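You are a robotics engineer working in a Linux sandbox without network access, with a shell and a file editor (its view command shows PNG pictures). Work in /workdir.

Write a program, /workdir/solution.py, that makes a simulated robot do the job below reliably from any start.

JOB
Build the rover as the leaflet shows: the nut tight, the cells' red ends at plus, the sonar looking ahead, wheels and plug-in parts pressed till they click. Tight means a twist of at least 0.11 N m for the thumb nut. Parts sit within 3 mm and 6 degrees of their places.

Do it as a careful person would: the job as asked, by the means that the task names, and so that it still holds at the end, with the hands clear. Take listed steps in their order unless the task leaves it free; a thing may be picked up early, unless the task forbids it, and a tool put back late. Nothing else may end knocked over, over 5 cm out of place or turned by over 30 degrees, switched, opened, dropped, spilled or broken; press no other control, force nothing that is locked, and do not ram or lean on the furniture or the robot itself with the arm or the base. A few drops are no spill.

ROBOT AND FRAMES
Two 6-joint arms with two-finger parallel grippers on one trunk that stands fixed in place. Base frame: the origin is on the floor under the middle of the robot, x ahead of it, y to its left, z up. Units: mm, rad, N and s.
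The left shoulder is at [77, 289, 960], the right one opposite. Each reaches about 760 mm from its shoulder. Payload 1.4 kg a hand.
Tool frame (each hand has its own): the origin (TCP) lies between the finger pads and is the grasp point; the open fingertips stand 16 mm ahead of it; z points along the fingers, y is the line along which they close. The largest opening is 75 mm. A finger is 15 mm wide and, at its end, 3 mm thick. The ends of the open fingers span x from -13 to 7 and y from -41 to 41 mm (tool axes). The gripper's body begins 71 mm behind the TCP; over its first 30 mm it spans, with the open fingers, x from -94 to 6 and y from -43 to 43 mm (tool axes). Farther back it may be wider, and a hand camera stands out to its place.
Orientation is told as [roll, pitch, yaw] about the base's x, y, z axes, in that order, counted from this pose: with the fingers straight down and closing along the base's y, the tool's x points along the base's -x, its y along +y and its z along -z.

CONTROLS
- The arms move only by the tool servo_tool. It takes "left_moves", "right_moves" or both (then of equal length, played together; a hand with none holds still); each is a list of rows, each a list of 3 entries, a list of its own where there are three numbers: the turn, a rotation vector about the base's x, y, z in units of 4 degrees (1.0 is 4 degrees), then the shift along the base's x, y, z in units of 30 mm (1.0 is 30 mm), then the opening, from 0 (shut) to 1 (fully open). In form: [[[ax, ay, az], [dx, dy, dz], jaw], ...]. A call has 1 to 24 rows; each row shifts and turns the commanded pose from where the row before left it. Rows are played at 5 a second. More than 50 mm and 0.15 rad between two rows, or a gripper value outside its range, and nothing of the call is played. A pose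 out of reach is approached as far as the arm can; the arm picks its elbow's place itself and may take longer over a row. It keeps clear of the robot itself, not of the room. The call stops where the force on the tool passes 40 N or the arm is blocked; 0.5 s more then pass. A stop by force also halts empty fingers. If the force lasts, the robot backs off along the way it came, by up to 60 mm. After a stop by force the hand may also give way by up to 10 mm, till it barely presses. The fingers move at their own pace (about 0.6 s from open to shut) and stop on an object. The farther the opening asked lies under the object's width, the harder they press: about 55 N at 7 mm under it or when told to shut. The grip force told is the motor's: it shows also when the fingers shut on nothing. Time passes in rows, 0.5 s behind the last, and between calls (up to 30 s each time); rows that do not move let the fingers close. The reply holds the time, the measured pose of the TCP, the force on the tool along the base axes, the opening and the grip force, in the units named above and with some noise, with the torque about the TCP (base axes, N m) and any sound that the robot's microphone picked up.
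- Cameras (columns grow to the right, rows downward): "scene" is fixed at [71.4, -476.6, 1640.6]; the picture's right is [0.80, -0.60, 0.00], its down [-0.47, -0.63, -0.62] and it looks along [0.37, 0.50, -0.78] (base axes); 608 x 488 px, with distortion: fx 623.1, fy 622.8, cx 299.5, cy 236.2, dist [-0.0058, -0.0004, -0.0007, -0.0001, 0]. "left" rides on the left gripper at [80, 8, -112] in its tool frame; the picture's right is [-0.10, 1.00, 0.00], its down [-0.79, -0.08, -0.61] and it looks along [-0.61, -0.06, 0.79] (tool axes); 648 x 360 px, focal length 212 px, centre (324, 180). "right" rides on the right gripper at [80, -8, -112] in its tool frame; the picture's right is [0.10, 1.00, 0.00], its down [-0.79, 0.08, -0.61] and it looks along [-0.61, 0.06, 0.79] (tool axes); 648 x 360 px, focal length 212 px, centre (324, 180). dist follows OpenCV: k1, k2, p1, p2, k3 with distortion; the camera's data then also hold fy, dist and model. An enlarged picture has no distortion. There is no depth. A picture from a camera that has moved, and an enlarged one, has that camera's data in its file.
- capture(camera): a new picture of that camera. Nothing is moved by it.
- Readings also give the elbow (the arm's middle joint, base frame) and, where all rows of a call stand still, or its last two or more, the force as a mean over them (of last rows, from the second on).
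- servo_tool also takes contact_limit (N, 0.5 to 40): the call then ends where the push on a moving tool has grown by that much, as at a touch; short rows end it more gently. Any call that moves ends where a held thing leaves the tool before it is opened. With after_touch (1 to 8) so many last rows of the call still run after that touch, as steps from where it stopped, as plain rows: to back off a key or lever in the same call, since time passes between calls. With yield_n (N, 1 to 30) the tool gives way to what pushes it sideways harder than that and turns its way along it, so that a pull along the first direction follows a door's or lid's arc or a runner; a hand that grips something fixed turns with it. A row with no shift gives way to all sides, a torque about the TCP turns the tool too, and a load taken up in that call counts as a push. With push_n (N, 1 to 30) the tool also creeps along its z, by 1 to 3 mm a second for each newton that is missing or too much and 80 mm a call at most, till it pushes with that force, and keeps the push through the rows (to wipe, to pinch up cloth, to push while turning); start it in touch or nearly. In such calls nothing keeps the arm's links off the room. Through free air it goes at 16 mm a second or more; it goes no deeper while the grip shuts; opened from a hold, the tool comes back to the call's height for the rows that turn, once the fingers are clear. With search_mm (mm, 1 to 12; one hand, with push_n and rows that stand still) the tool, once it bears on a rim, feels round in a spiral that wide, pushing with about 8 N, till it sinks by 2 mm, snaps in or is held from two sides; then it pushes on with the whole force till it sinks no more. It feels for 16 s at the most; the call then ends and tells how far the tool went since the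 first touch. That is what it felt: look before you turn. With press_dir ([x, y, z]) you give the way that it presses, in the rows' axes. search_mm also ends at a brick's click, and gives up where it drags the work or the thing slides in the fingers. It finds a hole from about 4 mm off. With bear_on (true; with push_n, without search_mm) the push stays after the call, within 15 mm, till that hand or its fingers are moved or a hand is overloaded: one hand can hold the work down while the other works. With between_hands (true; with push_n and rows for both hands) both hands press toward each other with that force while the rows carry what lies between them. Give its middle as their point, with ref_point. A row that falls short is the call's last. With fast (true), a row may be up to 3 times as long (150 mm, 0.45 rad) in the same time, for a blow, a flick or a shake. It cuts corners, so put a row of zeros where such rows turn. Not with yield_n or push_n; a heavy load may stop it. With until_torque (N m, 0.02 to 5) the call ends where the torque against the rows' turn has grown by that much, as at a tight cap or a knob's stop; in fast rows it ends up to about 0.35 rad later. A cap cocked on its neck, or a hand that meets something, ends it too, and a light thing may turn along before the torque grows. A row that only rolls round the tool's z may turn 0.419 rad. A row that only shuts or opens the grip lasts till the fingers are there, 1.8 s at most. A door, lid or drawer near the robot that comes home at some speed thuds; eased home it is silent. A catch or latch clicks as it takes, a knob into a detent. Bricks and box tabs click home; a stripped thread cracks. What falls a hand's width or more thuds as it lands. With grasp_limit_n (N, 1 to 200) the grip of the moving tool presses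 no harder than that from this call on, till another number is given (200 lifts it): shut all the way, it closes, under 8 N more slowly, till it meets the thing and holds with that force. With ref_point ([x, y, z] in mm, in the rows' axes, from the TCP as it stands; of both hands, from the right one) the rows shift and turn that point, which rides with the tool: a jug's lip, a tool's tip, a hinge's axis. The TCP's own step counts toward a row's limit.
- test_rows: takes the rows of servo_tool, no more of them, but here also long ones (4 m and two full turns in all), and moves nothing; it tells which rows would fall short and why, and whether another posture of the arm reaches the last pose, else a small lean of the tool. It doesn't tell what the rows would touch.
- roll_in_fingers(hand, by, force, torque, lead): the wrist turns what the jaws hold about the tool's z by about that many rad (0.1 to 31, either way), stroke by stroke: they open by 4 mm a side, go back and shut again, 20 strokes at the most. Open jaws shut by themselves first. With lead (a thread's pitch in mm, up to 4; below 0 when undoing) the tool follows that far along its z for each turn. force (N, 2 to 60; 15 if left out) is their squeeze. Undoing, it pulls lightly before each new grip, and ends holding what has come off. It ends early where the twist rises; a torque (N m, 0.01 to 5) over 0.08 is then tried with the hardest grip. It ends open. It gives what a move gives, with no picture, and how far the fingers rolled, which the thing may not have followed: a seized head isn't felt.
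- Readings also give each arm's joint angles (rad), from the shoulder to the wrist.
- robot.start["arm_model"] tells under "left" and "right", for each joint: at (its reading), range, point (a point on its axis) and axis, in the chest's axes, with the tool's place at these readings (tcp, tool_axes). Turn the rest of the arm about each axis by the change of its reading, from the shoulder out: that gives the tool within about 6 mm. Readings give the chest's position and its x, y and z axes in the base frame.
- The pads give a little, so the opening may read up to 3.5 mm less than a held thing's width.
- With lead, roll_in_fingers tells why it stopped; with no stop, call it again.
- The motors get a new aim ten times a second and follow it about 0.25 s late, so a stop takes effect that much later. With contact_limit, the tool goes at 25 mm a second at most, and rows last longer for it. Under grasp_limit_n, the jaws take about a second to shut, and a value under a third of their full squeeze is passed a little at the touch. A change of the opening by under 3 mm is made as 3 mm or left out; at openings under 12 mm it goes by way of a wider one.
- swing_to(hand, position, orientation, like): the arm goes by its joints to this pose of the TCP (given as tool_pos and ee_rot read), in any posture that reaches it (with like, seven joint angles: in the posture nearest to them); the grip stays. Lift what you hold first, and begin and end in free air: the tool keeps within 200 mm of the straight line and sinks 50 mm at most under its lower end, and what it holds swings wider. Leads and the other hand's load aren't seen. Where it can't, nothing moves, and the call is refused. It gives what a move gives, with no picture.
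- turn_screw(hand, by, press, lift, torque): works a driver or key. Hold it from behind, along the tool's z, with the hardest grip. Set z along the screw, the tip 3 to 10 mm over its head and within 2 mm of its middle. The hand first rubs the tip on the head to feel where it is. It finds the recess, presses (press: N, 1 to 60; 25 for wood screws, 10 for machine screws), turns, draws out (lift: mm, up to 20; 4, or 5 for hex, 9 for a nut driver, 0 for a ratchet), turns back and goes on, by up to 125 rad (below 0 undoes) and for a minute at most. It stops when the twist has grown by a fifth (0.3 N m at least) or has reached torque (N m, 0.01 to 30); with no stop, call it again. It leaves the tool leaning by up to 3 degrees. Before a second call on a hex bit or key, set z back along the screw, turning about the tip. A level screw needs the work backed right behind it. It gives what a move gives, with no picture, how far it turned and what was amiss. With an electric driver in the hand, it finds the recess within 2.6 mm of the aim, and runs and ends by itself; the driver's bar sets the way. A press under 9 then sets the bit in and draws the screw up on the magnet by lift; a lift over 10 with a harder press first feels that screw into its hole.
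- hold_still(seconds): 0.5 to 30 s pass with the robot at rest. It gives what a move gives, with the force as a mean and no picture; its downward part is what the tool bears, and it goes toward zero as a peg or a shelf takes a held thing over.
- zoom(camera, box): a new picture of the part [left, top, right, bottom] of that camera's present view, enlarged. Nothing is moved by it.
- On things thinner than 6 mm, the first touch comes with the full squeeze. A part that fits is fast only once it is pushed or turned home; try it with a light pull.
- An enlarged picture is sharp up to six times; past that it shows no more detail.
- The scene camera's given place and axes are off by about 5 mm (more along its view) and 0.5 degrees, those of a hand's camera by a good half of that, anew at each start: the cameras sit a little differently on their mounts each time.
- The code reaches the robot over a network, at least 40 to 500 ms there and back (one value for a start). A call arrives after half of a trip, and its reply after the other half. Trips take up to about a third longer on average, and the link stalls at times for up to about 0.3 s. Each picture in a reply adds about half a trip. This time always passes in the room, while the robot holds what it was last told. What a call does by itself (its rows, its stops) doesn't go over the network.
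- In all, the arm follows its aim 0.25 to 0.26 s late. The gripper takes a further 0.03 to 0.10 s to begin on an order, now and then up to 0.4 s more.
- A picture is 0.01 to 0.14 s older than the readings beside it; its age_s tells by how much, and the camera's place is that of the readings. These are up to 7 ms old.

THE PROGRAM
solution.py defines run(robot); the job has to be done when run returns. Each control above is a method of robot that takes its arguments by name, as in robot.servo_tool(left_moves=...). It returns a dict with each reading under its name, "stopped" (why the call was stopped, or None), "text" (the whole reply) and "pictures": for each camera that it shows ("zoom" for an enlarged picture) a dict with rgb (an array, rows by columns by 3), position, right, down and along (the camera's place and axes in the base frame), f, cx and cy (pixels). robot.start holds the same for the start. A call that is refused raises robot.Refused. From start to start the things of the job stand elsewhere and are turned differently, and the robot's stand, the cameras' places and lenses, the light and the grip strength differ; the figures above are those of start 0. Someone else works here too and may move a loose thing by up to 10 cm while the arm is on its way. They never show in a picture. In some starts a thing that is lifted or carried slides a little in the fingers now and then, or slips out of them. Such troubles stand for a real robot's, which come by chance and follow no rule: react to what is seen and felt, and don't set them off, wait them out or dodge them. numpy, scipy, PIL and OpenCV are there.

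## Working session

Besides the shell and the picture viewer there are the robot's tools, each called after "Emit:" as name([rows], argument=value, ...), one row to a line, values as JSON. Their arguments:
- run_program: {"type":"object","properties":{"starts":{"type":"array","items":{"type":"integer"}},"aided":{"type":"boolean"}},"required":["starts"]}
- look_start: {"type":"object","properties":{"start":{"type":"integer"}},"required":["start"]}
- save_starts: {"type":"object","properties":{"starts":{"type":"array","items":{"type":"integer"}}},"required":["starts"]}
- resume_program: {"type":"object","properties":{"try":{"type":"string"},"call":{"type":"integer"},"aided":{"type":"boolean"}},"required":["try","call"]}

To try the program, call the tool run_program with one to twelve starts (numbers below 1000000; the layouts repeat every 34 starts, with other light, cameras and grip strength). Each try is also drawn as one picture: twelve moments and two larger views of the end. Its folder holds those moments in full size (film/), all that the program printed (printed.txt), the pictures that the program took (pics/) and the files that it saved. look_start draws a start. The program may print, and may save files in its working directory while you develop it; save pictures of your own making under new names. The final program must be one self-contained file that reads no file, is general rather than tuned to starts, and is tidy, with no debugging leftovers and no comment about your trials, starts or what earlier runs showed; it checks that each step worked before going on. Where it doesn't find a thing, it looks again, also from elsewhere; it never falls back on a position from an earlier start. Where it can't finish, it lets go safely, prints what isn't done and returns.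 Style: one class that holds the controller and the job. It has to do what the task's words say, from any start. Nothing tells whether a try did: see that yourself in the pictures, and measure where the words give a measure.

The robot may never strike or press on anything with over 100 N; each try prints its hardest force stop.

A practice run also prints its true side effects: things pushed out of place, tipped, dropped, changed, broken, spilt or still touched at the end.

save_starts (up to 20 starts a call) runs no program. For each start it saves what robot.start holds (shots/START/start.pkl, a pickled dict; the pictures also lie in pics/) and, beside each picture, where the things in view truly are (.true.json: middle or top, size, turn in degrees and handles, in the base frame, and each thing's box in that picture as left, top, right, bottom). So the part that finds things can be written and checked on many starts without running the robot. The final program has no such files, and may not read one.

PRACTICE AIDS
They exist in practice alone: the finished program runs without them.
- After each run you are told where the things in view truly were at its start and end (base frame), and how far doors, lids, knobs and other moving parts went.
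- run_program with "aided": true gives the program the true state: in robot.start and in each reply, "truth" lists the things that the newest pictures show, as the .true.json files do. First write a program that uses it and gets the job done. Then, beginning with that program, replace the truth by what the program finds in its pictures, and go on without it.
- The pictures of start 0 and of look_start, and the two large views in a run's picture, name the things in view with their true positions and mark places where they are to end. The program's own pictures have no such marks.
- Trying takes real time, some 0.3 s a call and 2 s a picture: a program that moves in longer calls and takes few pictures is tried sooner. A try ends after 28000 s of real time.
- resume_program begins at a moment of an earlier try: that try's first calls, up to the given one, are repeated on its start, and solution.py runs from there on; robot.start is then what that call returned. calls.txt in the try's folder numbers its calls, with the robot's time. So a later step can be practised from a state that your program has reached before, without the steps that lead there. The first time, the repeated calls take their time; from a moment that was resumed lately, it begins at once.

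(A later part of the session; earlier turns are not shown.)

```bash
cd /workdir; cat src/f_motion.py src/g_see.py
```

```text
# ---------------------------------------------------------------- the controller and the job

STIFFNESS = np.array([80e3, 80e3, 80e3, 10e3, 10e3, 10e3])
FRICTION = np.array([[-0.004, -0.025, -0.011, -0.008, -0.010, -0.007], [0.004, 0.020, 0.008, 0.008, 0.010, 0.008]])
JERKS = np.array([0.003, 0.003, 0.006, 0.002, 0.0013, 0.002])
JOINT_CHOICES = np.array(list(itertools.product((0, 1), repeat=6))[1:])
HEADING, SHOULDER, WRIST = 0, 1, np.arange(6) > 2
SLACK = np.array([-0.0025, -0.0005, -0.0005, -0.0008, -0.0015, -0.0007])
SAG = np.array([0, 0.025, 0.025, 0.011, 0.009, 0])
CHASSIS_SLOTS = np.s_[60:64]
FOLDED = np.array([0.0, -0.1, 1.75, 1.25, 0.0, 0.0])
FULL_OPENING = 75.0
TIGHT = 0.24


class Setback(Exception):
    """A step that did not work and may be tried again."""


@dataclasses.dataclass(eq=False)
class Part:
    """A part with its pose on the table, its seat on the chassis, or its pose and width between the fingers.

    floor is how high over the table it rests, or None if it does not lie flat on a known level.
    """

    kind: SimpleNamespace
    pose: np.ndarray
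    floor: float = None
    seat: np.ndarray = None
    fast: bool = False
    proud: float = 0.0
    ends_told: bool = False
    held: np.ndarray = None
    taken: np.ndarray = None
    width: float = 0.0


class RoverBuilder:
    """Builds the rover with two soft arms, steering by the cameras on the hands."""

    def __init__(self, robot):
        self.robot, self.reading, self.heard = robot, dict(robot.start), ""
        self.arms = [arm_geometry(robot.start, side) for side in ("left", "right")]
        for k, (arm, side) in enumerate(zip(self.arms, ("left", "right"))):
            arm.side, arm.as_read = side, arm_geometry(robot.start, side)
            arm.joint_slots, arm.mount_slots, arm.base_slots = (np.s_[30 * k + a:30 * k + b] for a, b in ((0, 18), (18, 24), (24, 30)))
            arm.aim, arm.opening, arm.load, arm.trend = read_tool(robot.start, side), FULL_OPENING, None, np.zeros(6)
            arm.lens = picture(robot.start["pictures"][side])
            arm.mount, arm.table_tint = inverse(arm.aim) @ arm.lens.pose, None
            arm.home = FOLDED + (np.sign(arm.root[1]) * 0.75, 0, 0, 0, 0, 0)
        # What is learnt on the way: the errors of each arm's joints, camera and base, then where the chassis lies.
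        self.adopt(np.r_[np.tile(np.r_[np.zeros(6), SLACK, SAG, np.zeros(10), -0.013, 0], 2), 500, 0, 740, 0])
        doubts = np.r_[[0.012] * 3, [0.05] * 3, [0.001] * 6, 0.6 * SAG, [3] * 3, [0.005] * 3, [5] * 3, 0.005, 0.007, 0]
        causes = np.diag(np.r_[doubts, doubts, 100, 100, 20, 1])
        # A wrist that is out of true shows less at the fingertips than its lever would have it.
        causes[[24, 54], [3, 33]] = 250 * doubts[3]
        self.doubt = causes @ causes.T
        self.chassis, self.parts, self.lost_at, self.random = np.eye(4), [], None, np.random.default_rng(0)
        self.ready = self.stationed = False
        self.ground = np.where(MAP_PLACES[..., 0] > 480, 300, 100).astype(np.float32)
        self.bare, self.wood, self.board, self.kept_clear = np.zeros((4, *MAP_SHAPE), bool)

    # ------------------------------------------------------------ where the hands are

    def adopt(self, learnt):
        self.learnt = learnt
        for arm in self.arms:
            arm.base = nudged(frame(arm.root), learnt[arm.base_slots]) @ frame(-arm.root)

    def motors(self, arm):
        return arm.zero + arm.signs * np.array(self.reading[arm.side + "_joint angles"])[JOINTS]

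    def command(self, arm):
        return solve(arm.as_read, arm.aim)[0]

    def bend(self, arm, angles, trend):
        return bends(arm, angles, trend) @ self.learnt[arm.joint_slots]

    def joints(self, arm):
        """The true joint angles."""
        motors = self.motors(arm)
        return motors + self.bend(arm, motors, arm.trend)

    def tool(self, arm):
        return links(arm, self.joints(arm))[0]

    def mount(self, arm):
        return nudged(arm.mount, self.learnt[arm.mount_slots])

    def width(self, arm):
        return self.reading[arm.side + "_width"]

    def force(self, arm):
        return np.array(self.reading.get(arm.side + "_mean force", self.reading[arm.side + "_wrist_force"]))

    def table(self):
        return self.learnt[CHASSIS_SLOTS][2]

    def feasible(self, arm, tools):
        """The true joint angles for tool poses, and how many rad they keep from the joints' ends and full stretch."""
        angles = solve(arm, tools)[0]
        motors = angles - self.learnt[arm.joint_slots][:6]
        room = np.minimum(motors - arm.limits[:, 0], arm.limits[:, 1] - motors).min(axis=-1)
        return angles, np.minimum(room, np.minimum(motors[..., 2], angles[..., 2]) - 0.25)

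    # ------------------------------------------------------------ moving

    def note(self, reply):
        self.reading = reply
        self.heard += str(reply.get("heard", ""))

    def send(self, commands, still=0, **options):
        """Play equally long lists of joint commands, given as (arm, list) pairs, and then rows that stand still."""
        rows = {}
        for arm, angles in commands:
            allowed = np.clip(np.reshape(angles, (-1, 6)), arm.limits[:, 0] + 0.03, arm.limits[:, 1] - 0.03)
            allowed[:, 2] = np.maximum(allowed[:, 2], 0.15)
            aims = [arm.aim, *links(arm.as_read, allowed)[0]]
            rows[arm.side] = [gap(a, b) for a, b in zip(aims, aims[1:])] + [np.zeros(6)] * still
        steps = np.array(list(rows.values()))
        sizes = np.maximum(np.linalg.norm(steps[..., :3], axis=-1) / 48, np.linalg.norm(steps[..., 3:], axis=-1) / 0.145)
        cuts = np.maximum(1, np.ceil(sizes.max(axis=0))).astype(int)
        steps = np.repeat(steps / cuts[:, None], cuts, axis=1)
        for first in range(0, steps.shape[1], 24):
            moves = {}
            for (arm, _), part in zip(commands, steps[:, first:first + 24]):
                moves[arm.side + "_moves"] = [[(s[3:] / np.radians(4)).tolist(), (s[:3] / 30).tolist(),
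                                               arm.opening / FULL_OPENING] for s in part]
                arm.aim = functools.reduce(nudged, part, arm.aim)
            self.note(self.robot.servo_tool(**moves, **options))
            if self.reading["stopped"]:
                self.halted([arm for arm, _ in commands])

    def halted(self, arms):
        reason = self.reading["stopped"]
        for arm in arms:
            if arm.load and arm.load.seat is not None:
                arm.opening, arm.load = min(FULL_OPENING, self.width(arm) + 9), None
                self.note(self.robot.servo_tool(**{arm.side + "_moves": [[[0, 0, 0], [0, 0, 0], arm.opening / FULL_OPENING]] * 3}))
            self.free(arm)
        raise Setback(reason)

    def free(self, arm):
        """After a call that leaves the commanded pose unknown: rise into free air and command a known one."""
        for _ in range(4):
            low = read_tool(self.reading, arm.side)[2, 3]
            rise = [[[0, 0, 0], [0, 0, 0.5], arm.opening / FULL_OPENING]] * 4
            self.note(self.robot.servo_tool(**{arm.side + "_moves": rise}))
            if read_tool(self.reading, arm.side)[2, 3] > low + 30:
                break
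        arm.aim = read_tool(self.reading, arm.side)
        self.swing(arm, self.motors(arm))

    def swing(self, arm, motors):
        """Command joint angles outright. Rows only add to the commanded pose, which so drifts over time."""
        aim = links(arm.as_read, motors)[0]
        orientation = Rotation.from_matrix(aim[:3, :3] @ DOWN).as_euler("xyz")
        try:
            self.note(self.robot.swing_to(hand=arm.side, position=aim[:3, 3].tolist(), orientation=orientation.tolist(),
                                          like=list(self.reading[arm.side + "_joint angles"])))
            arm.aim = aim
        except self.robot.Refused:
            pass

    def eased(self, arm):
        """The command that holds the arm where it is, with no heavy joint about to slip."""
        motors = self.motors(arm)
        return np.clip(self.command(arm), *motors + FRICTION * (2, 0.6, 0.6, 0.8, 2, 2))

    def commands(self, arm, path):
        """Commands that take the joints along a path of true angles, leading each by what its friction needs.

        The first of them only takes up the friction, so that the joints set off together.
        """
        here, command, result = self.joints(arm), self.eased(arm), []
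        for angles in path:
            moving = np.abs(angles - here) > 0.0003
            arm.trend = np.where(moving, np.sign(angles - here), arm.trend)
            for at in [angles] if result else [here, angles]:
                lead = np.where(arm.trend > 0, FRICTION[1], FRICTION[0]) - self.bend(arm, at - self.learnt[arm.joint_slots][:6], arm.trend)
                command = np.where(moving, at + lead, command)
                result.append(command)
            here = np.where(moving, angles, here)
        return result

    def straight(self, arm, goal, step):
        """True joint angles along the straight way to a tool pose, at most step mm apart."""
        start = self.tool(arm)
        way = gap(start, goal)
        n = int(max(np.linalg.norm(way[:3]) / step, np.linalg.norm(way[3:]) / 0.1)) + 1
        return solve(arm, np.array([nudged(start, way * (k + 1) / n) for k in range(n)]))[0]

    def follow(self, arm, path, still=2):
        self.send([(arm, self.commands(arm, path))], still)

    def glide(self, arm, goal, step=12, still=2):
        self.follow(arm, self.straight(arm, goal, step), still)

    def best_step(self, arm, point, miss, weights):
        """The joint step against a miss at a point. The joints move in jerks, so only those that help are used."""
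        effects = JOINT_CHOICES[:, None] * (weights @ jacobian(arm, self.joints(arm), point))
        normal = effects.transpose(0, 2, 1) @ effects + 80 * np.eye(6)
        steps = -np.linalg.solve(normal, (weights @ miss @ effects)[..., None])[..., 0]
        left = np.sum((weights @ miss + np.einsum("nij,nj->ni", effects, steps)) ** 2, axis=1)
        return steps[np.argmin(left + np.sum((effects * JERKS) ** 2, axis=(1, 2)) + 80 * np.sum(steps ** 2, axis=1))]

    def trim(self, arm, measure, point, ways, mm, along, tries=9):
        """Correct a miss at a point of the tool till it is within so many mm beside some ways, and along them.

        The wrist's joints always take a run-up from the same side, so that their friction is the same each time.
        """
        weights, marks, boost = 32 * np.eye(6), np.full(6, np.nan), np.zeros(6)
        free = np.linalg.pinv(ways) @ ways
        weights[:3, :3] = np.eye(3) - (1 - min(0.6, mm / along)) * free
        for leeway in np.linspace(1, 2, tries):
            miss = measure() / leeway
            if (np.linalg.norm([miss[:3] - free @ miss[:3], free @ miss[:3], miss[3:]], axis=1) < (mm, along, 0.035)).all():
                return True
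            before, miss = self.joints(arm), miss * leeway
            step = self.best_step(arm, carry(self.tool(arm), point), miss, weights)
            fine, wrist = np.abs(step).max() < 0.025, WRIST & (np.abs(step) > 0.0004)
            ends = self.commands(arm, [before + step + np.sign(step) * boost])
            rows = np.linspace(*ends, int(np.linalg.norm(miss[:3]) / 4) + 3)
            if fine:
                fresh = self.motors(arm) + step + FRICTION[1]
                marks = np.where(wrist, np.where(np.isnan(marks), fresh, marks + step), marks)
                run_up = np.c_[[1, 1, 0.3, 0.1, 0]] * (FRICTION[0] - FRICTION[1] - 0.004 - np.maximum(step, 0))
                rows = np.where(wrist, marks + run_up, ends[0] + np.c_[[0, 0, 0.4, 0.8, 1]] * (ends[1] - ends[0]))
                arm.trend = np.where(wrist, 1.0, arm.trend)
            else:
                marks[:] = np.nan
            self.send([(arm, rows)], 1)
            self.tell("trim", fine, step, self.joints(arm) - before)
            boost = (boost + 0.003) * (~WRIST & (step != 0) & ((self.joints(arm) - before) * step < 0.25 * step ** 2))
        return False

    def settle(self, arm, goal, mm=1.5, along=2.0):
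        """Come down to a tool pose by the arm's own readings."""
        if apart(self.tool(arm), goal)[0] > 10:
            self.glide(arm, shifted(goal, 2 * Z), 10)
        self.trim(arm, lambda: gap(goal @ frame(TIP), self.tool(arm) @ frame(TIP)), TIP, [Z], mm, along, 5)

    def arc(self, arm, joint, point, toward):
        """The way that a point goes when one joint alone moves it, which is the steadiest move of the arm."""
        way = unit(jacobian(arm, self.joints(arm), point)[:3, joint])
        return way * np.sign(way @ toward)

    def sweep(self, arm, joint, mm, toward):
        """Move the tool so many mm by one joint alone."""
        angles = self.joints(arm)
        motion = jacobian(arm, angles, self.tool(arm)[:3, 3])[:3, joint]
        step = mm / np.linalg.norm(motion) * np.sign(motion @ toward)
        self.follow(arm, angles + np.linspace(0, step, 4)[1:, None] * np.eye(6)[joint])

    def grip(self, arm, opening, **options):
        still = 3 if abs(opening - self.width(arm)) < 15 and not options else 6
        arm.opening = float(np.clip(opening, 0, FULL_OPENING))
        self.send([(arm, [])], still, **options)

    def joint_path(self, arm, corners):
        """Joint angles through the corners, spaced so that each is one row from the last."""
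        path = []
        for a, b in zip(corners, corners[1:]):
            tools = links(arm, np.linspace(a, b, 9))[0]
            mm, degrees = np.max([apart(p, q) for p, q in zip(tools, tools[1:])], axis=0) * 8
            path += list(np.linspace(a, b, int(max(mm / 40, degrees / 7.5)) + 2)[1:])

    def travel(self, arm, goal, still=2):
        """Go through free air to true joint angles, drawing the arm up and in as far as the things on the way need."""
        other = self.partner(arm)
        if np.abs(self.joints(other) - other.home).max() > 0.15:
            self.route(other, other.home, 0)
        self.route(arm, goal, still)

    def partner(self, arm):
        return self.arms[arm is self.arms[0]]

    def route(self, arm, goal, still):
        start, heights, other = self.joints(arm), grown(self.heights(), 14), self.partner(arm)
        points = np.vstack(hand_points(max(arm.opening, self.width(arm))))
        if arm.load:
            points = np.vstack([points, carry(arm.load.held, arm.load.kind.shape.corners[::3])])

        def room(path):
            tools, joints, _ = links(arm, path)
            wrists = joints[:, 3:5] - 60 * Z
            return np.min([headroom(heights, tools, points), (wrists[..., 2] - heights[cells_of(wrists)]).min(axis=1),
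                           clearance(arm, path, other, self.joints(other)[None])], axis=0)

        def drawn(angles, share):
            return angles + share * (FOLDED - angles) * (0, 1, 1, 1, share, 0)

        enough, best = min(20, room(np.array([start, goal])).min() - 2), None
        for share in (0, 0.1, 0.2, 0.35, 0.5, 0.75, 1):
            path = self.joint_path(arm, [start, drawn(start, share), drawn(goal, share), goal] if share else [start, goal])
            rooms = room(np.vstack([path, (path[1:] + path[:-1]) / 2]))
            mark = min(rooms.min() - enough, np.percentile(rooms, 40) - (20 if len(path) > 4 else enough))
            if best is None or mark > best[0]:
                best = mark, path
            if mark >= 0:
                break
        self.swing(arm, self.command(arm))
        self.follow(arm, best[1], still)

    def lift(self, arm, mm, still=0):
        """Rise straight up, as far toward mm as the arm reaches."""
        tool = self.tool(arm)
        goals = np.array([shifted(tool, h * Z) for h in np.linspace(mm, 0.25 * mm, 4)])
        self.glide(arm, goals[np.argmax(self.feasible(arm, goals)[1] > -0.05)], 10, still)

    def pushing(self, arm, angles, point, force):
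        """What to add to the commands for the hand to push with a force at a point."""
        return force @ jacobian(arm, angles, point)[:3] / STIFFNESS

    def heights(self, *without):
        """A map of how high things stand."""
        heights = self.ground + np.float32(self.table())
        stamp(heights, CHASSIS, self.chassis)
        for part in self.parts:
            if part not in without and not any(arm.load is part for arm in self.arms):
                stamp(heights, part.kind.shape, self.pose_of(part))
        return heights

    def pose_of(self, part):
        return part.pose if part.seat is None else self.chassis @ part.seat

    # ------------------------------------------------------------ looking

    def photo(self, arm, point, span):
        """An enlarged picture that shows about span mm round a point."""
        camera = self.tool(arm) @ self.mount(arm)
        local = carry(inverse(camera), point)
        half = arm.lens.size / 2 / np.clip(arm.lens.size[1] * local[2] / (arm.lens.f * span), 1, 6)
        middle = np.clip(pixels(arm.lens, local), half, arm.lens.size - half)
        return self.snap(arm, np.r_[middle - half, middle + half])

    def snap(self, arm, box):
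        reply = self.robot.zoom(camera=arm.side, box=[int(round(side)) for side in box])
        self.reading = {**self.reading, **reply}
        pic = picture(reply["pictures"]["zoom"])
        pic.arm, pic.motors, pic.trend = arm, self.motors(arm), arm.trend
        pic.fingers = finger_shape(round(self.width(arm) + (1.5 if arm.load else 0), 1))
        self.place_camera(pic)
        return pic

    def place_camera(self, pic):
        pic.joints = pic.motors + self.bend(pic.arm, pic.motors, pic.trend)
        pic.tool = links(pic.arm, pic.joints)[0]
        pic.pose = pic.tool @ self.mount(pic.arm)

    def scenery(self, pic, without=None):
        """All known things but one, with their poses in the camera's axes."""
        things = [(pic.fingers, pic.tool)] + ([] if without is CHASSIS else [(CHASSIS, self.chassis)])
        for part in self.parts:
            if part is not without:
                holder = next((arm for arm in self.arms if arm.load is part), None)
                things.append((part.kind.shape, self.tool(holder) @ part.held if holder else self.pose_of(part)))
        return [(body, inverse(pic.pose) @ pose) for body, pose in things]

    def match(self, pic, body, pose, others, mm, degrees, axes=np.eye(3), seek=0.0, turns=(0,)):
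        """Fit a shape that is guessed to within so many mm and degrees.

        It is first sought up to seek mm off in the picture, with each of the turns about the vertical.
        """
        start = guess = inverse(pic.pose) @ pose
        if seek:
            tries = [slide(pic, body, inverse(pic.pose) @ nudged(pose, np.r_[0, 0, 0, np.radians(by) * Z]), others, seek,
                           max(0.7, seek / 35)) for by in turns]
            start = max(tries, key=lambda tried: tried[1])[0]
        reaches = (5, 3, 3, 2, 1.2, 0.7, 0.5, 0.4)[0 if len(turns) > 1 else 2:]
        weight = spread(mm, degrees, pic.pose[:3, :3].T @ axes)
        result = fit(pic, body, start, others, guess, weight, reaches)
        for _ in range(10):
            if not 0.2 < result.score < 0.68:
                break
            jolt = self.random.multivariate_normal(np.zeros(6), np.linalg.inv(weight + spread(1.3, 5)))
            result = max(result, fit(pic, body, nudged(result.pose, jolt), others, guess, weight, (1.2, 0.7, 0.5, 0.4)),
                         key=lambda fitted: fitted.score)
        result.local, result.pose = result.pose, pic.pose @ result.pose
        return result

    def update(self, residual, noise):
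        """Kalman step on what is learnt; residual() gives what a measurement misses by, and the slopes of that."""
        prior = self.learnt.copy()
        for _ in range(4):
            miss, slopes_ = residual()
            miss, total = miss + slopes_ @ (self.learnt - prior), slopes_ @ self.doubt @ slopes_.T + noise
            gain = np.linalg.solve(total, slopes_ @ self.doubt).T
            self.adopt(prior + gain @ miss)
        if miss @ np.linalg.solve(total, miss) > 45:
            self.adopt(prior)
            return False
        self.doubt -= gain @ total @ gain.T
        return True

    def learn_mount(self, arm):
        """Find where the camera sits on the hand from the outline of the fingers."""
        for _ in range(2):
            pic = self.photo(arm, carry(self.tool(arm), (0, 0, -12)), 85)
            seen = self.match(pic, pic.fingers, pic.tool, [], 4, 0.4, seek=9)
            if seen.score > 0.55:
                break
        else:
            return False
        mount = inverse(seen.local)
        lever = swayed(mount[:3, :3], mount[:3, 3])
        noise = lever @ np.linalg.inv(seen.weight + spread(10, 2)) @ lever.T + np.linalg.inv(spread(0.2, 0.05))
        return self.update(lambda: (gap(self.mount(arm), mount), np.eye(len(self.learnt))[arm.mount_slots]), noise)

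    def resting_chassis(self):
        *place, heading = self.learnt[CHASSIS_SLOTS]
        return frame(place, turn(Z, np.degrees(heading)))

    def loosen_chassis(self, mm, degrees):
        self.doubt[[60, 61, 63], [60, 61, 63]] += np.array([mm, mm, np.radians(degrees)]) ** 2

    def expect_chassis(self, place, heading):
        """Forget where the chassis was, for a new guess."""
        self.learnt[CHASSIS_SLOTS][[0, 1, 3]] = *place, np.radians(heading)
        self.chassis = self.resting_chassis()
        self.loosen_chassis(60, 20)

    def learn_from_chassis(self, pic, seen):
        """The chassis lies flat on the table, so each sight of it tells how the arm's readings err."""
        arm = pic.arm

        def residual():
            self.place_camera(pic)
            pose, slopes_ = pic.pose @ seen.local, np.zeros((6, len(self.learnt)))
            slopes_[:, arm.joint_slots] = jacobian(arm, pic.joints, pose[:3, 3]) @ bends(arm, pic.motors, pic.trend)
            slopes_[:, arm.mount_slots] = swayed(pic.tool[:3, :3], pose[:3, 3] - pic.pose[:3, 3])
            slopes_[:, arm.base_slots] = swayed(np.eye(3), pose[:3, 3] - carry(arm.base, arm.root))
            slopes_[:, CHASSIS_SLOTS] = -np.eye(6)[:, [0, 1, 2, 5]]
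            return gap(pose, self.resting_chassis()), slopes_

        both, wobble = np.kron(np.eye(2), pic.pose[:3, :3]), 0.0012 * jacobian(arm, pic.joints, seen.pose[:3, 3])
        noise = both @ np.linalg.inv(seen.weight / 2 + spread(50, 20)) @ both.T + wobble @ wobble.T
        noise += np.linalg.inv(spread(0.2, 0.05))
        if not self.update(residual, noise):
            self.loosen_chassis(100, 60)
            self.update(residual, noise)
        self.place_camera(pic)
        self.chassis = pic.pose @ seen.local

    def see_chassis(self, pic, mm=3.0, degrees=1.0):
        others = self.scenery(pic, CHASSIS)
        seen = self.match(pic, CHASSIS, self.chassis, others, mm, degrees, seek=2.5 * mm,
                          turns=3 * np.arange(-(degrees // 2), degrees // 2 + 1))
        if seen.score > 0.6 and seen.count > 150:
            self.learn_from_chassis(pic, seen)
            return True
        return False

    def sight_chassis(self, arm, point, mm=3.0, degrees=1.0, span=130):
        """Look at the chassis round a point; gives the picture."""
        for more in (1, 3):
            pic = self.photo(arm, point, span * more ** 0.5)
            if self.see_chassis(pic, mm * more, degrees * more):
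                return pic
        raise Setback("the chassis is not where it was")

    def viewpoints(self, arm, target, near, far, count=4000):
        """Joint angles and camera poses, drawn at random, from which a point is seen clear of the fingers."""
        draw = self.random.uniform
        axes = Rotation.from_euler("ZYX", draw((-180, -50, -20), (180, 50, 20), (count, 3)), degrees=True).as_matrix() @ DOWN
        mount = self.mount(arm)
        sight = np.einsum("nij,nj->ni", axes @ mount[:3, :3], unit(draw((-0.3, -0.55, 1), (0.3, -0.3, 1), (count, 3))))
        tools = np.tile(np.eye(4), (count, 1, 1))
        tools[:, :3, :3], tools[:, :3, 3] = axes, target - sight * draw(near, far, (count, 1)) - axes @ mount[:3, 3]
        angles, room = self.feasible(arm, tools)
        good = (room > 0.2) & (sight[:, 2] < -0.3) & (tools[:, 0, 3] > 230) & (np.abs(angles[:, 0]) < 1.15)
        good[good] = headroom(grown(self.heights(), 20), tools[good], np.vstack(hand_points(FULL_OPENING))) > 30
        return angles[good], tools[good] @ mount

    def look_from(self, target, near, far, merit):
        """Bring a camera to where it sees a target from the way, of those it can, that has the most merit; gives the arm."""
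        options = []
        for arm in self.arms:
            angles, cameras = self.viewpoints(arm, target, near, far)
            marks = (merit(unit(cameras[:, :3, 3] - target)) - 0.06 * np.abs(angles - self.joints(arm)).max(axis=1)
                     - np.linalg.norm(cameras[:, :3, 3] - target, axis=1) / 2000)
            options += [(marks.max(), arm, angles[marks.argmax()])] if len(marks) else []
        if not options:
            raise Setback("a place on the table cannot be looked at")
        _, arm, angles = max(options, key=lambda option: option[0])
        self.travel(arm, angles, 3)
        return arm

    def look_down(self, target):
        return self.look_from(target, 170, 420, lambda ways: ways[:, 2])

    def calibrate(self, arm, views=6):
        """Look at the chassis in postures that differ in every joint."""
        taken, seen = [], 0
        for _ in range(views + 4):
            angles, cameras = self.viewpoints(arm, self.chassis[:3, 3], 220, 420)
            steep = unit(cameras[:, :3, 3] - self.chassis[:3, 3])[:, 2] > 0.55
            novelty = np.min([np.linalg.norm((angles - old) * (1, 1.5, 1, 1.5, 1.5, 0.6), axis=1) for old in taken]
                             or [-np.linalg.norm(angles - FOLDED, axis=1)], axis=0)
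            taken.append(angles[np.argmax(np.minimum(novelty, 1.2) + 9 * steep - 0.2 * np.abs(angles - self.joints(arm)).max(axis=1))])
            self.travel(arm, taken[-1], 3)
            rough = np.sqrt(self.doubt[arm.joint_slots, arm.joint_slots][3, 3]) * 400 + 3
            pic = self.photo(arm, self.chassis[:3, 3], 260)
            if self.see_chassis(pic, rough, rough / 4):
                seen += 1
                self.learn_tint(pic)
            if seen == views:
                break
        return seen >= 3
```

```bash
cd /workdir; cat src/h_plan.py src/i_handle.py
```

```text
    # ------------------------------------------------------------ planning

    def obstacles(self, *without):
        heights = self.heights(*without)
        return SimpleNamespace(close=grown(heights, 2), near=grown(heights, 6), wide=grown(heights, 14))

    def costs(self, arm, tools, opening, obstacles):
        """How awkward each tool pose is to come down to; endless where it is out of reach or meets something."""
        angles, room = self.feasible(arm, tools)
        above = tools.copy()
        above[:, 2, 3] += 30
        room = np.minimum(room, self.feasible(arm, above)[1] + 0.1)
        good = np.flatnonzero((room > 0.1) & (np.abs(angles[:, 0]) < 1.3) & (tools[:, 0, 3] > 180))
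        ends, rest = hand_points(opening)
        good = good[headroom(obstacles.close, tools[good], ends) > 1]
        good = good[headroom(obstacles.near, tools[good], rest) > 4]
        wrists = links(arm, angles[good])[1][:, 3:5] - 60 * Z
        good = good[(wrists[..., 2] > obstacles.wide[cells_of(wrists)]).all(axis=1)]
        tight = ((headroom(obstacles.near, tools[good], ends) < 1) * 0.5
                 + np.clip(1 - headroom(obstacles.wide, tools[good], rest) / 15, 0, 1))
        costs = np.full(len(tools), np.inf)
        costs[good] = tight + 4 * np.maximum(0, 0.4 - room[good]) + 0.1 * np.abs(angles[good, 5])
        return costs

    def free_spots(self, part, obstacles, count=16):
        """Places on bare table, well apart, where a part can be put down, each with a cost."""
        bare = self.bare & (obstacles.close < self.table() + 1) & ~self.kept_clear
        room = cv2.distanceTransform(bare.astype(np.uint8), cv2.DIST_L2, 3) * CELL_MM
        places = MAP_PLACES[..., :2]
        reach = np.min([np.linalg.norm(places - arm.root[:2], axis=-1) for arm in self.arms], axis=0)
        merit = (np.minimum(room, 70) - 0.5 * np.maximum(0, np.abs(reach - 350) - 70)
                 - 0.1 * np.linalg.norm(places - self.chassis[:2, 3], axis=-1))
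        merit[room < np.linalg.norm(part.kind.shape.corners, axis=1).max() + 14] = -np.inf
        spots = []
        while len(spots) < count and np.isfinite(merit.max()):
            best = np.unravel_index(merit.argmax(), MAP_SHAPE)
            spots.append((np.r_[places[best], self.table()], (70 - merit[best]) / 60))
            merit[np.linalg.norm(places - places[best], axis=-1) < 45] = -np.inf
        if not spots:
            raise Setback("there is no room on the table")
        return spots

    def best_moves(self, kind, starts, goals, goal_costs, seating, obstacles):
        """For each start pose, the cheapest way to take the part and bring it to one of the goal poses."""
        takes, puts = (np.array([variants(kind, pose) for pose in poses]) for poses in (starts, goals))
        if not seating:
            puts = puts[:, :1]
        goal_costs, puts = np.repeat(goal_costs, puts.shape[1]), puts.reshape(-1, 4, 4)
        totals, moves = np.full(len(starts), np.inf), [None] * len(starts)
        for hold, arm in itertools.product(holds(kind, upward(starts[0]), upward(goals[0]), seating), self.arms):
            tools = takes @ hold.pose
            take = self.costs(arm, tools.reshape(-1, 4, 4), hold.width + 8, obstacles).reshape(takes.shape[:2])
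            if np.isinf(take.min()):
                continue
            put = self.costs(arm, puts @ hold.pose, hold.width + (2 if seating else 8), obstacles) + goal_costs
            tilting = (hold.tilts[0] / 45) ** 2 + (hold.tilts[1] / (14 if seating else 45)) ** 2
            cost = take.min(axis=1) + put.min() + tilting + hold.width / 100
            for k in np.flatnonzero(cost < totals):
                totals[k], moves[k] = cost[k], SimpleNamespace(
                    arm=arm, hold=hold, start=takes[k, take[k].argmin()], goal=puts[put.argmin()], seating=seating,
                    chassis=self.chassis)
        return totals, moves

    def plan(self, part, seats):
        """The first move of the shortest series that brings a part to a seat, putting it down on the way if need be.

        With no seats, it is a move that puts the part out of the way.
        """
        kind, obstacles = part.kind, self.obstacles(part)
        spots = functools.lru_cache(None)(lambda: self.free_spots(part, obstacles))

        def onward(starts, stops):
            if not stops and not seats:
                return np.zeros(len(starts)), None
            goals, costs = staged(stops) if stops else (self.chassis @ np.array(seats), np.zeros(len(seats)))
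            if not len(goals) or (not stops and upward(starts[0])[2] != 1):
                return np.full(len(starts), np.inf), [None] * len(starts)
            return self.best_moves(kind, starts, goals, costs, not stops, obstacles)

        @functools.lru_cache(None)
        def staged(stops):
            poses, costs = resting_poses(kind, np.array(stops[0]), spots())
            ways = len(variants(kind, poses[0, 0]))
            distinct = max(1, poses.shape[1] // ways)
            costs = costs + np.tile(onward(poses[:, :distinct].reshape(-1, 4, 4), stops[1:])[0].reshape(-1, distinct),
                                    poses.shape[1] // distinct)
            return poses[np.isfinite(costs)], costs[np.isfinite(costs)]

        flat, usual = part.floor is not None, [tuple(rest) for rest in kind.rests[:2]]
        best, start = (np.inf, None), laid_flat(kind, part.pose, self.table() + part.floor) if flat else part.pose
        for length in range(0 if seats and flat else 1, 5):
            for stops in itertools.product(*[dict.fromkeys(usual + [tuple(upward(start))]), usual, usual, usual][:length]):
                ups = np.array([upward(start), *stops])
                if (ups[-1][2] == 1 or not seats) and all(a @ b >= 0 for a, b in zip(ups, ups[1:])):
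                    (cost,), (move,) = onward(start[None], stops)
                    if cost + 3 * length < best[0]:
                        best = cost + 3 * length, move
            if best[0] < 3 * length + 6:
                break
        if best[1] is None:
            raise Setback(f"there is no way to take the {kind.name}")
        return best[1]

    # ------------------------------------------------------------ taking and putting

    def see_part(self, pic, part, mm, degrees):
        """Look for a part that lies within so many mm and degrees of where it was last seen."""
        flat = part.floor is not None
        guess = laid_flat(part.kind, part.pose, self.table() + part.floor) if flat else part.pose
        seen = self.match(pic, part.kind.shape, guess, self.scenery(pic, part), (mm, mm, 0.8 if flat else 2),
                          (0.5, 0.5, degrees) if flat else degrees, seek=2.5 * mm,
                          turns=10 * np.arange(-(degrees // 8), degrees // 8 + 1))
        self.tell("part", part, pic, seen, guess)
        if seen.score > part.kind.likeness:
            part.pose = seen.pose
        return seen.score > part.kind.likeness

    def see_load(self, pic):
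        """Find how the part sits between the fingers: as it was taken, unless it has clearly slid since."""
        part = pic.arm.load

        def sought(mm, degrees):
            return self.match(pic, part.kind.shape, pic.tool @ part.taken, self.scenery(pic, part), (mm, 0.4, mm),
                              (1, degrees, 1), pic.tool[:3, :3], seek=2 * mm)

        seen = sought(1.0, 2)
        if seen.score < 0.8 and (slid := sought(5, 12)).score > max(seen.score + 0.12, part.kind.likeness):
            seen, part.taken = slid, inverse(pic.tool) @ slid.pose
        self.tell("load", part, pic, seen)
        if seen.score > 0.7 * part.kind.likeness:
            part.held = inverse(pic.tool) @ seen.pose
        return seen.score > 0.7 * part.kind.likeness

    def eye_load(self, arm):
        self.check_load(arm)
        return self.see_load(self.photo(arm, carry(self.tool(arm), arm.load.held[:3, 3]), 50 + arm.load.kind.size.max()))

    def take(self, part, move):
        arm, hold, kind = move.arm, move.hold, part.kind
        part.pose, arm.opening = frame(part.pose[:3, 3], move.start[:3, :3]), min(FULL_OPENING, hold.width + 12)

        def above(mm):
            return shifted(part.pose @ hold.pose, mm * Z)

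        self.travel(arm, solve(arm, above(30))[0], 3)
        if not self.see_part(self.photo(arm, part.pose[:3, 3], 90), part, 4, 8):
            self.lose(part, "is not where it was")
        self.settle(arm, above(kind.depth + 4 + (kind.shape.corners @ upward(part.pose)).max()), 2.5, 6)
        self.settle(arm, above(0))
        if self.see_part(self.photo(arm, part.pose[:3, 3], 70), part, 1.5, 2):
            self.settle(arm, above(0))
        held = inverse(self.tool(arm)) @ part.pose
        across = held[:3, :3] @ hold.pose[:3, 1]
        part.taken = part.held = nudged(held, np.r_[-held[1, 3] * Y, np.cross(across, Y)])
        self.grip(arm, 0, grasp_limit_n=200)
        self.tell("grip", part, hold.width, self.width(arm), gap(inverse(hold.pose), part.held))
        if not -4.5 < self.width(arm) - hold.width < 1.5:
            self.let_go(arm, hold.width + 12)
            self.lose(part, "was missed by the fingers")
        arm.load, part.width = part, self.width(arm)
        self.lift(arm, 40, 2)
        self.eye_load(arm)
        part.taken = part.held

    def let_go(self, arm, opening):
        self.grip(arm, opening)
        arm.load = None
        self.lift(arm, 45)

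    def lose(self, part, how):
        self.parts.remove(part)
        self.lost_at = self.pose_of(part)[:3, 3]
        raise Setback(f"the {part.kind.name} {how}")

    def check_load(self, arm):
        if self.width(arm) < arm.load.width - 4:
            part, arm.load = arm.load, None
            part.pose = self.tool(arm) @ part.held
            self.lose(part, "slipped out of the fingers")

    def put_down(self, part, move):
        arm = move.arm
        self.travel(arm, solve(arm, shifted(move.goal @ inverse(part.held), 25 * Z))[0], 3)
        self.eye_load(arm)
        goal = move.goal @ inverse(part.held)
        self.settle(arm, shifted(goal, 4 * Z), 3, 3)
        self.glide(arm, shifted(goal, -3 * Z), 2)
        self.push(arm, move.goal[:3, 3], -Z, [1, 2])
        self.relax(arm)
        part.pose, part.floor = move.goal, 0.0
        self.let_go(arm, part.width + 11)
        if not self.see_part(self.photo(arm, part.pose[:3, 3], 80), part, 3, 8):
            self.lose(part, "is not where it was put")

    def set_aside(self, arm):
        """Put a load down on the table much as it is held."""
        part = arm.load
        obstacles, pose = self.obstacles(part), self.tool(arm) @ part.held
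        poses, costs = resting_poses(part.kind, upward(pose), self.free_spots(part, obstacles))
        poses = poses.reshape(-1, 4, 4)
        costs = costs.ravel() + self.costs(arm, poses @ inverse(part.held), part.width + 8, obstacles)
        if np.isinf(costs.min()):
            raise Setback(f"there is no room to put the {part.kind.name} down")
        self.put_down(part, SimpleNamespace(arm=arm, goal=poses[costs.argmin()]))

    def sight_load(self, arm, seat):
        """By how much the load misses a pose in the chassis's frame."""
        self.check_load(arm)
        if not self.see_load(self.sight_chassis(arm, carry(self.chassis, seat[:3, 3]), span=110)):
            raise Setback(f"the {arm.load.kind.name} has turned in the fingers")
        miss = gap(seat, inverse(self.chassis) @ self.tool(arm) @ arm.load.held)
        self.tell("miss", arm.load, miss)
        return miss

    def line_up(self, arm, seat, ways):
        """Hold the load at a pose in the chassis's frame, by sight."""
        def measure():
            return np.kron(np.eye(2), self.chassis[:3, :3]) @ self.sight_load(arm, seat)

        return self.trim(arm, measure, arm.load.held[:3, 3], ways, 0.6, 2.2)

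    def enter(self, arm, seat):
        """Bring the load into the mouth of its seat. Where it lands beside that, draw back and aim anew.

        A wheel is let down on the table, which gives it the height of the shaft, and is then swept on to that.
        """
        part, aside, inward = arm.load, np.zeros(3), way_in(arm.load.kind, seat)
        mouth = shifted(seat, -part.kind.travel * inward)
        self.sight_load(arm, mouth)
        for _ in range(8):
            point, onward = carry(self.chassis, mouth[:3, 3]), self.chassis[:3, :3] @ inward
            ways = [self.arc(arm, SHOULDER, point, -Z)] + [self.arc(arm, HEADING, point, onward)] * (part.kind is WHEEL)
            start = shifted(mouth, aside - (3 + len(ways)) * sum(ways) @ self.chassis[:3, :3])
            self.glide(arm, shifted(self.chassis @ start @ inverse(part.held), 3 * Z), 6, 1)
            if not self.line_up(arm, start, ways):
                continue
            self.sweep(arm, SHOULDER, 9, -Z)
            if part.kind is WHEEL:
                self.send([(arm, np.where(np.arange(6) == SHOULDER, self.motors(arm) + 0.5 * FRICTION[0], self.command(arm)))], 1)
                self.tell("floor", self.sight_load(arm, mouth))
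                self.sweep(arm, HEADING, 13, onward)
            else:
                self.push(arm, point, -Z, [2, 4])
            miss = self.sight_load(arm, mouth)[:3]
            self.tell("force", self.force(arm), self.chassis[:2, 3])
            if miss @ inward > part.kind.bite and np.linalg.norm(np.cross(miss, inward)) < 2.5:
                return
            aside = (0.5 * aside - 0.3 * np.clip(miss, -2, 2) + self.random.normal(0, 0.4, 3)) * (inward == 0) * (1, 1, 0)
            self.relax(arm)
            self.glide(arm, shifted(self.tool(arm), -8 * onward), 4, 0)
        raise Setback(f"the {part.kind.name} does not go in")

    def push(self, arm, point, way, forces):
        """Add to the push at a point, row by row."""
        self.send([(arm, self.command(arm) + np.outer(forces, self.pushing(arm, self.joints(arm), point, way)))], 1)

    def strength(self, arm, angles, point, way, give=112):
        """The hardest push at a point that the soft arm gives before its command runs too far ahead of it."""
        tool = links(arm, angles)[0][:3, 3]
        return min(36, give / np.linalg.norm(jacobian(arm, angles, tool)[:3] @ self.pushing(arm, angles, point, way)))

    def bear(self, pushes, start, end):
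        """Take the force of each push from start to end; gives whether there was a snap."""
        ramp = np.linspace(start, end, int(abs(end - start) / 3) + 2)[1:]
        self.heard = ""
        self.send([(push.arm, push.base + np.outer(ramp, push.per_newton)) for push in pushes], 2)
        self.tell("bear", end, self.heard, [round(np.linalg.norm(self.force(push.arm))) for push in pushes])
        return "snap" in self.heard

    def bear_till_snap(self, pushes, least):
        """Push harder step by step; gives the force at the snap, or zero."""
        forces = [4, *range(least, 46, 3)]
        return next((end for start, end in zip(forces, forces[1:]) if self.bear(pushes, start, end)), 0)

    def loaded(self, arm, point, way):
        return SimpleNamespace(arm=arm, base=self.motors(arm), per_newton=self.pushing(arm, self.joints(arm), point, way))

    def press(self, arm, point, least):
        """Push down at a point till there is a snap."""
        snapped = self.bear_till_snap([self.loaded(arm, point, -Z)], least) > 0
        self.relax(arm)
        return snapped

    def relax(self, *arms):
        """Take the push off the hands, leaving them where they are."""
        self.send([(arm, np.linspace(self.command(arm), self.motors(arm), 7)[1:]) for arm in arms], 1)

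    def seat(self, part, move):
        """Put the load in its seat, and press it home if it is one that clicks."""
        arm, kind = move.arm, part.kind
        seat = inverse(move.chassis) @ move.goal
        inward = way_in(kind, seat)
        above = shifted(seat, 14 * Z - (kind.travel + 5) * inward)
        self.travel(arm, solve(arm, self.chassis @ above @ inverse(part.held))[0], 3)
        self.enter(arm, seat)
        home, part.seat = self.chassis @ seat, seat
        if kind is WHEEL:
            self.glide(arm, shifted(self.tool(arm), 9 * self.chassis[:3, :3] @ inward), 2)
        elif kind is not NUT:
            self.glide(arm, shifted(home @ inverse(part.held), -2 * Z), 3, 1)
            self.push(arm, home[:3, 3], -Z, [2, 4])
        if kind.push:
            part.fast = self.press(arm, home[:3, 3], kind.push)
        self.relax(arm)
        self.let_go(arm, part.width + 8)
        self.loosen_chassis(1, 0.5)
        self.inspect(self.sight_chassis(arm, home[:3, 3]), part)
        if kind in (MOTOR, CLAMP):
            part.fast = part.proud < 1.5

    def inspect(self, pic, part):
        """Check that a part is in its seat, and note how far it stands proud of that."""
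        kind, inward = part.kind, way_in(part.kind, part.seat)
        proud = 0 if part.fast else 4 if kind in (NUT, WHEEL) else 2
        seen = self.match(pic, kind.shape, self.chassis @ shifted(part.seat, -proud * inward), self.scenery(pic, part),
                          0.7 + (proud + 1) * np.abs(inward), 2.5, self.chassis[:3, :3], seek=3 + proud)
        miss = gap(part.seat, inverse(self.chassis) @ seen.pose)
        part.proud = -miss[:3] @ inward
        self.tell("inspect", part, pic, seen, miss)
        if seen.score < 0.8 * kind.likeness:
            self.lose(part, "is not in its seat")
        if np.linalg.norm(np.cross(miss[:3], inward)) > 3.5 or part.proud > kind.travel - 1.5:
            part.pose, part.floor, part.seat, part.fast = seen.pose, None, None, False
            raise Setback(f"the {kind.name} is beside its seat")

    def tell(self, *args):
        pass
```

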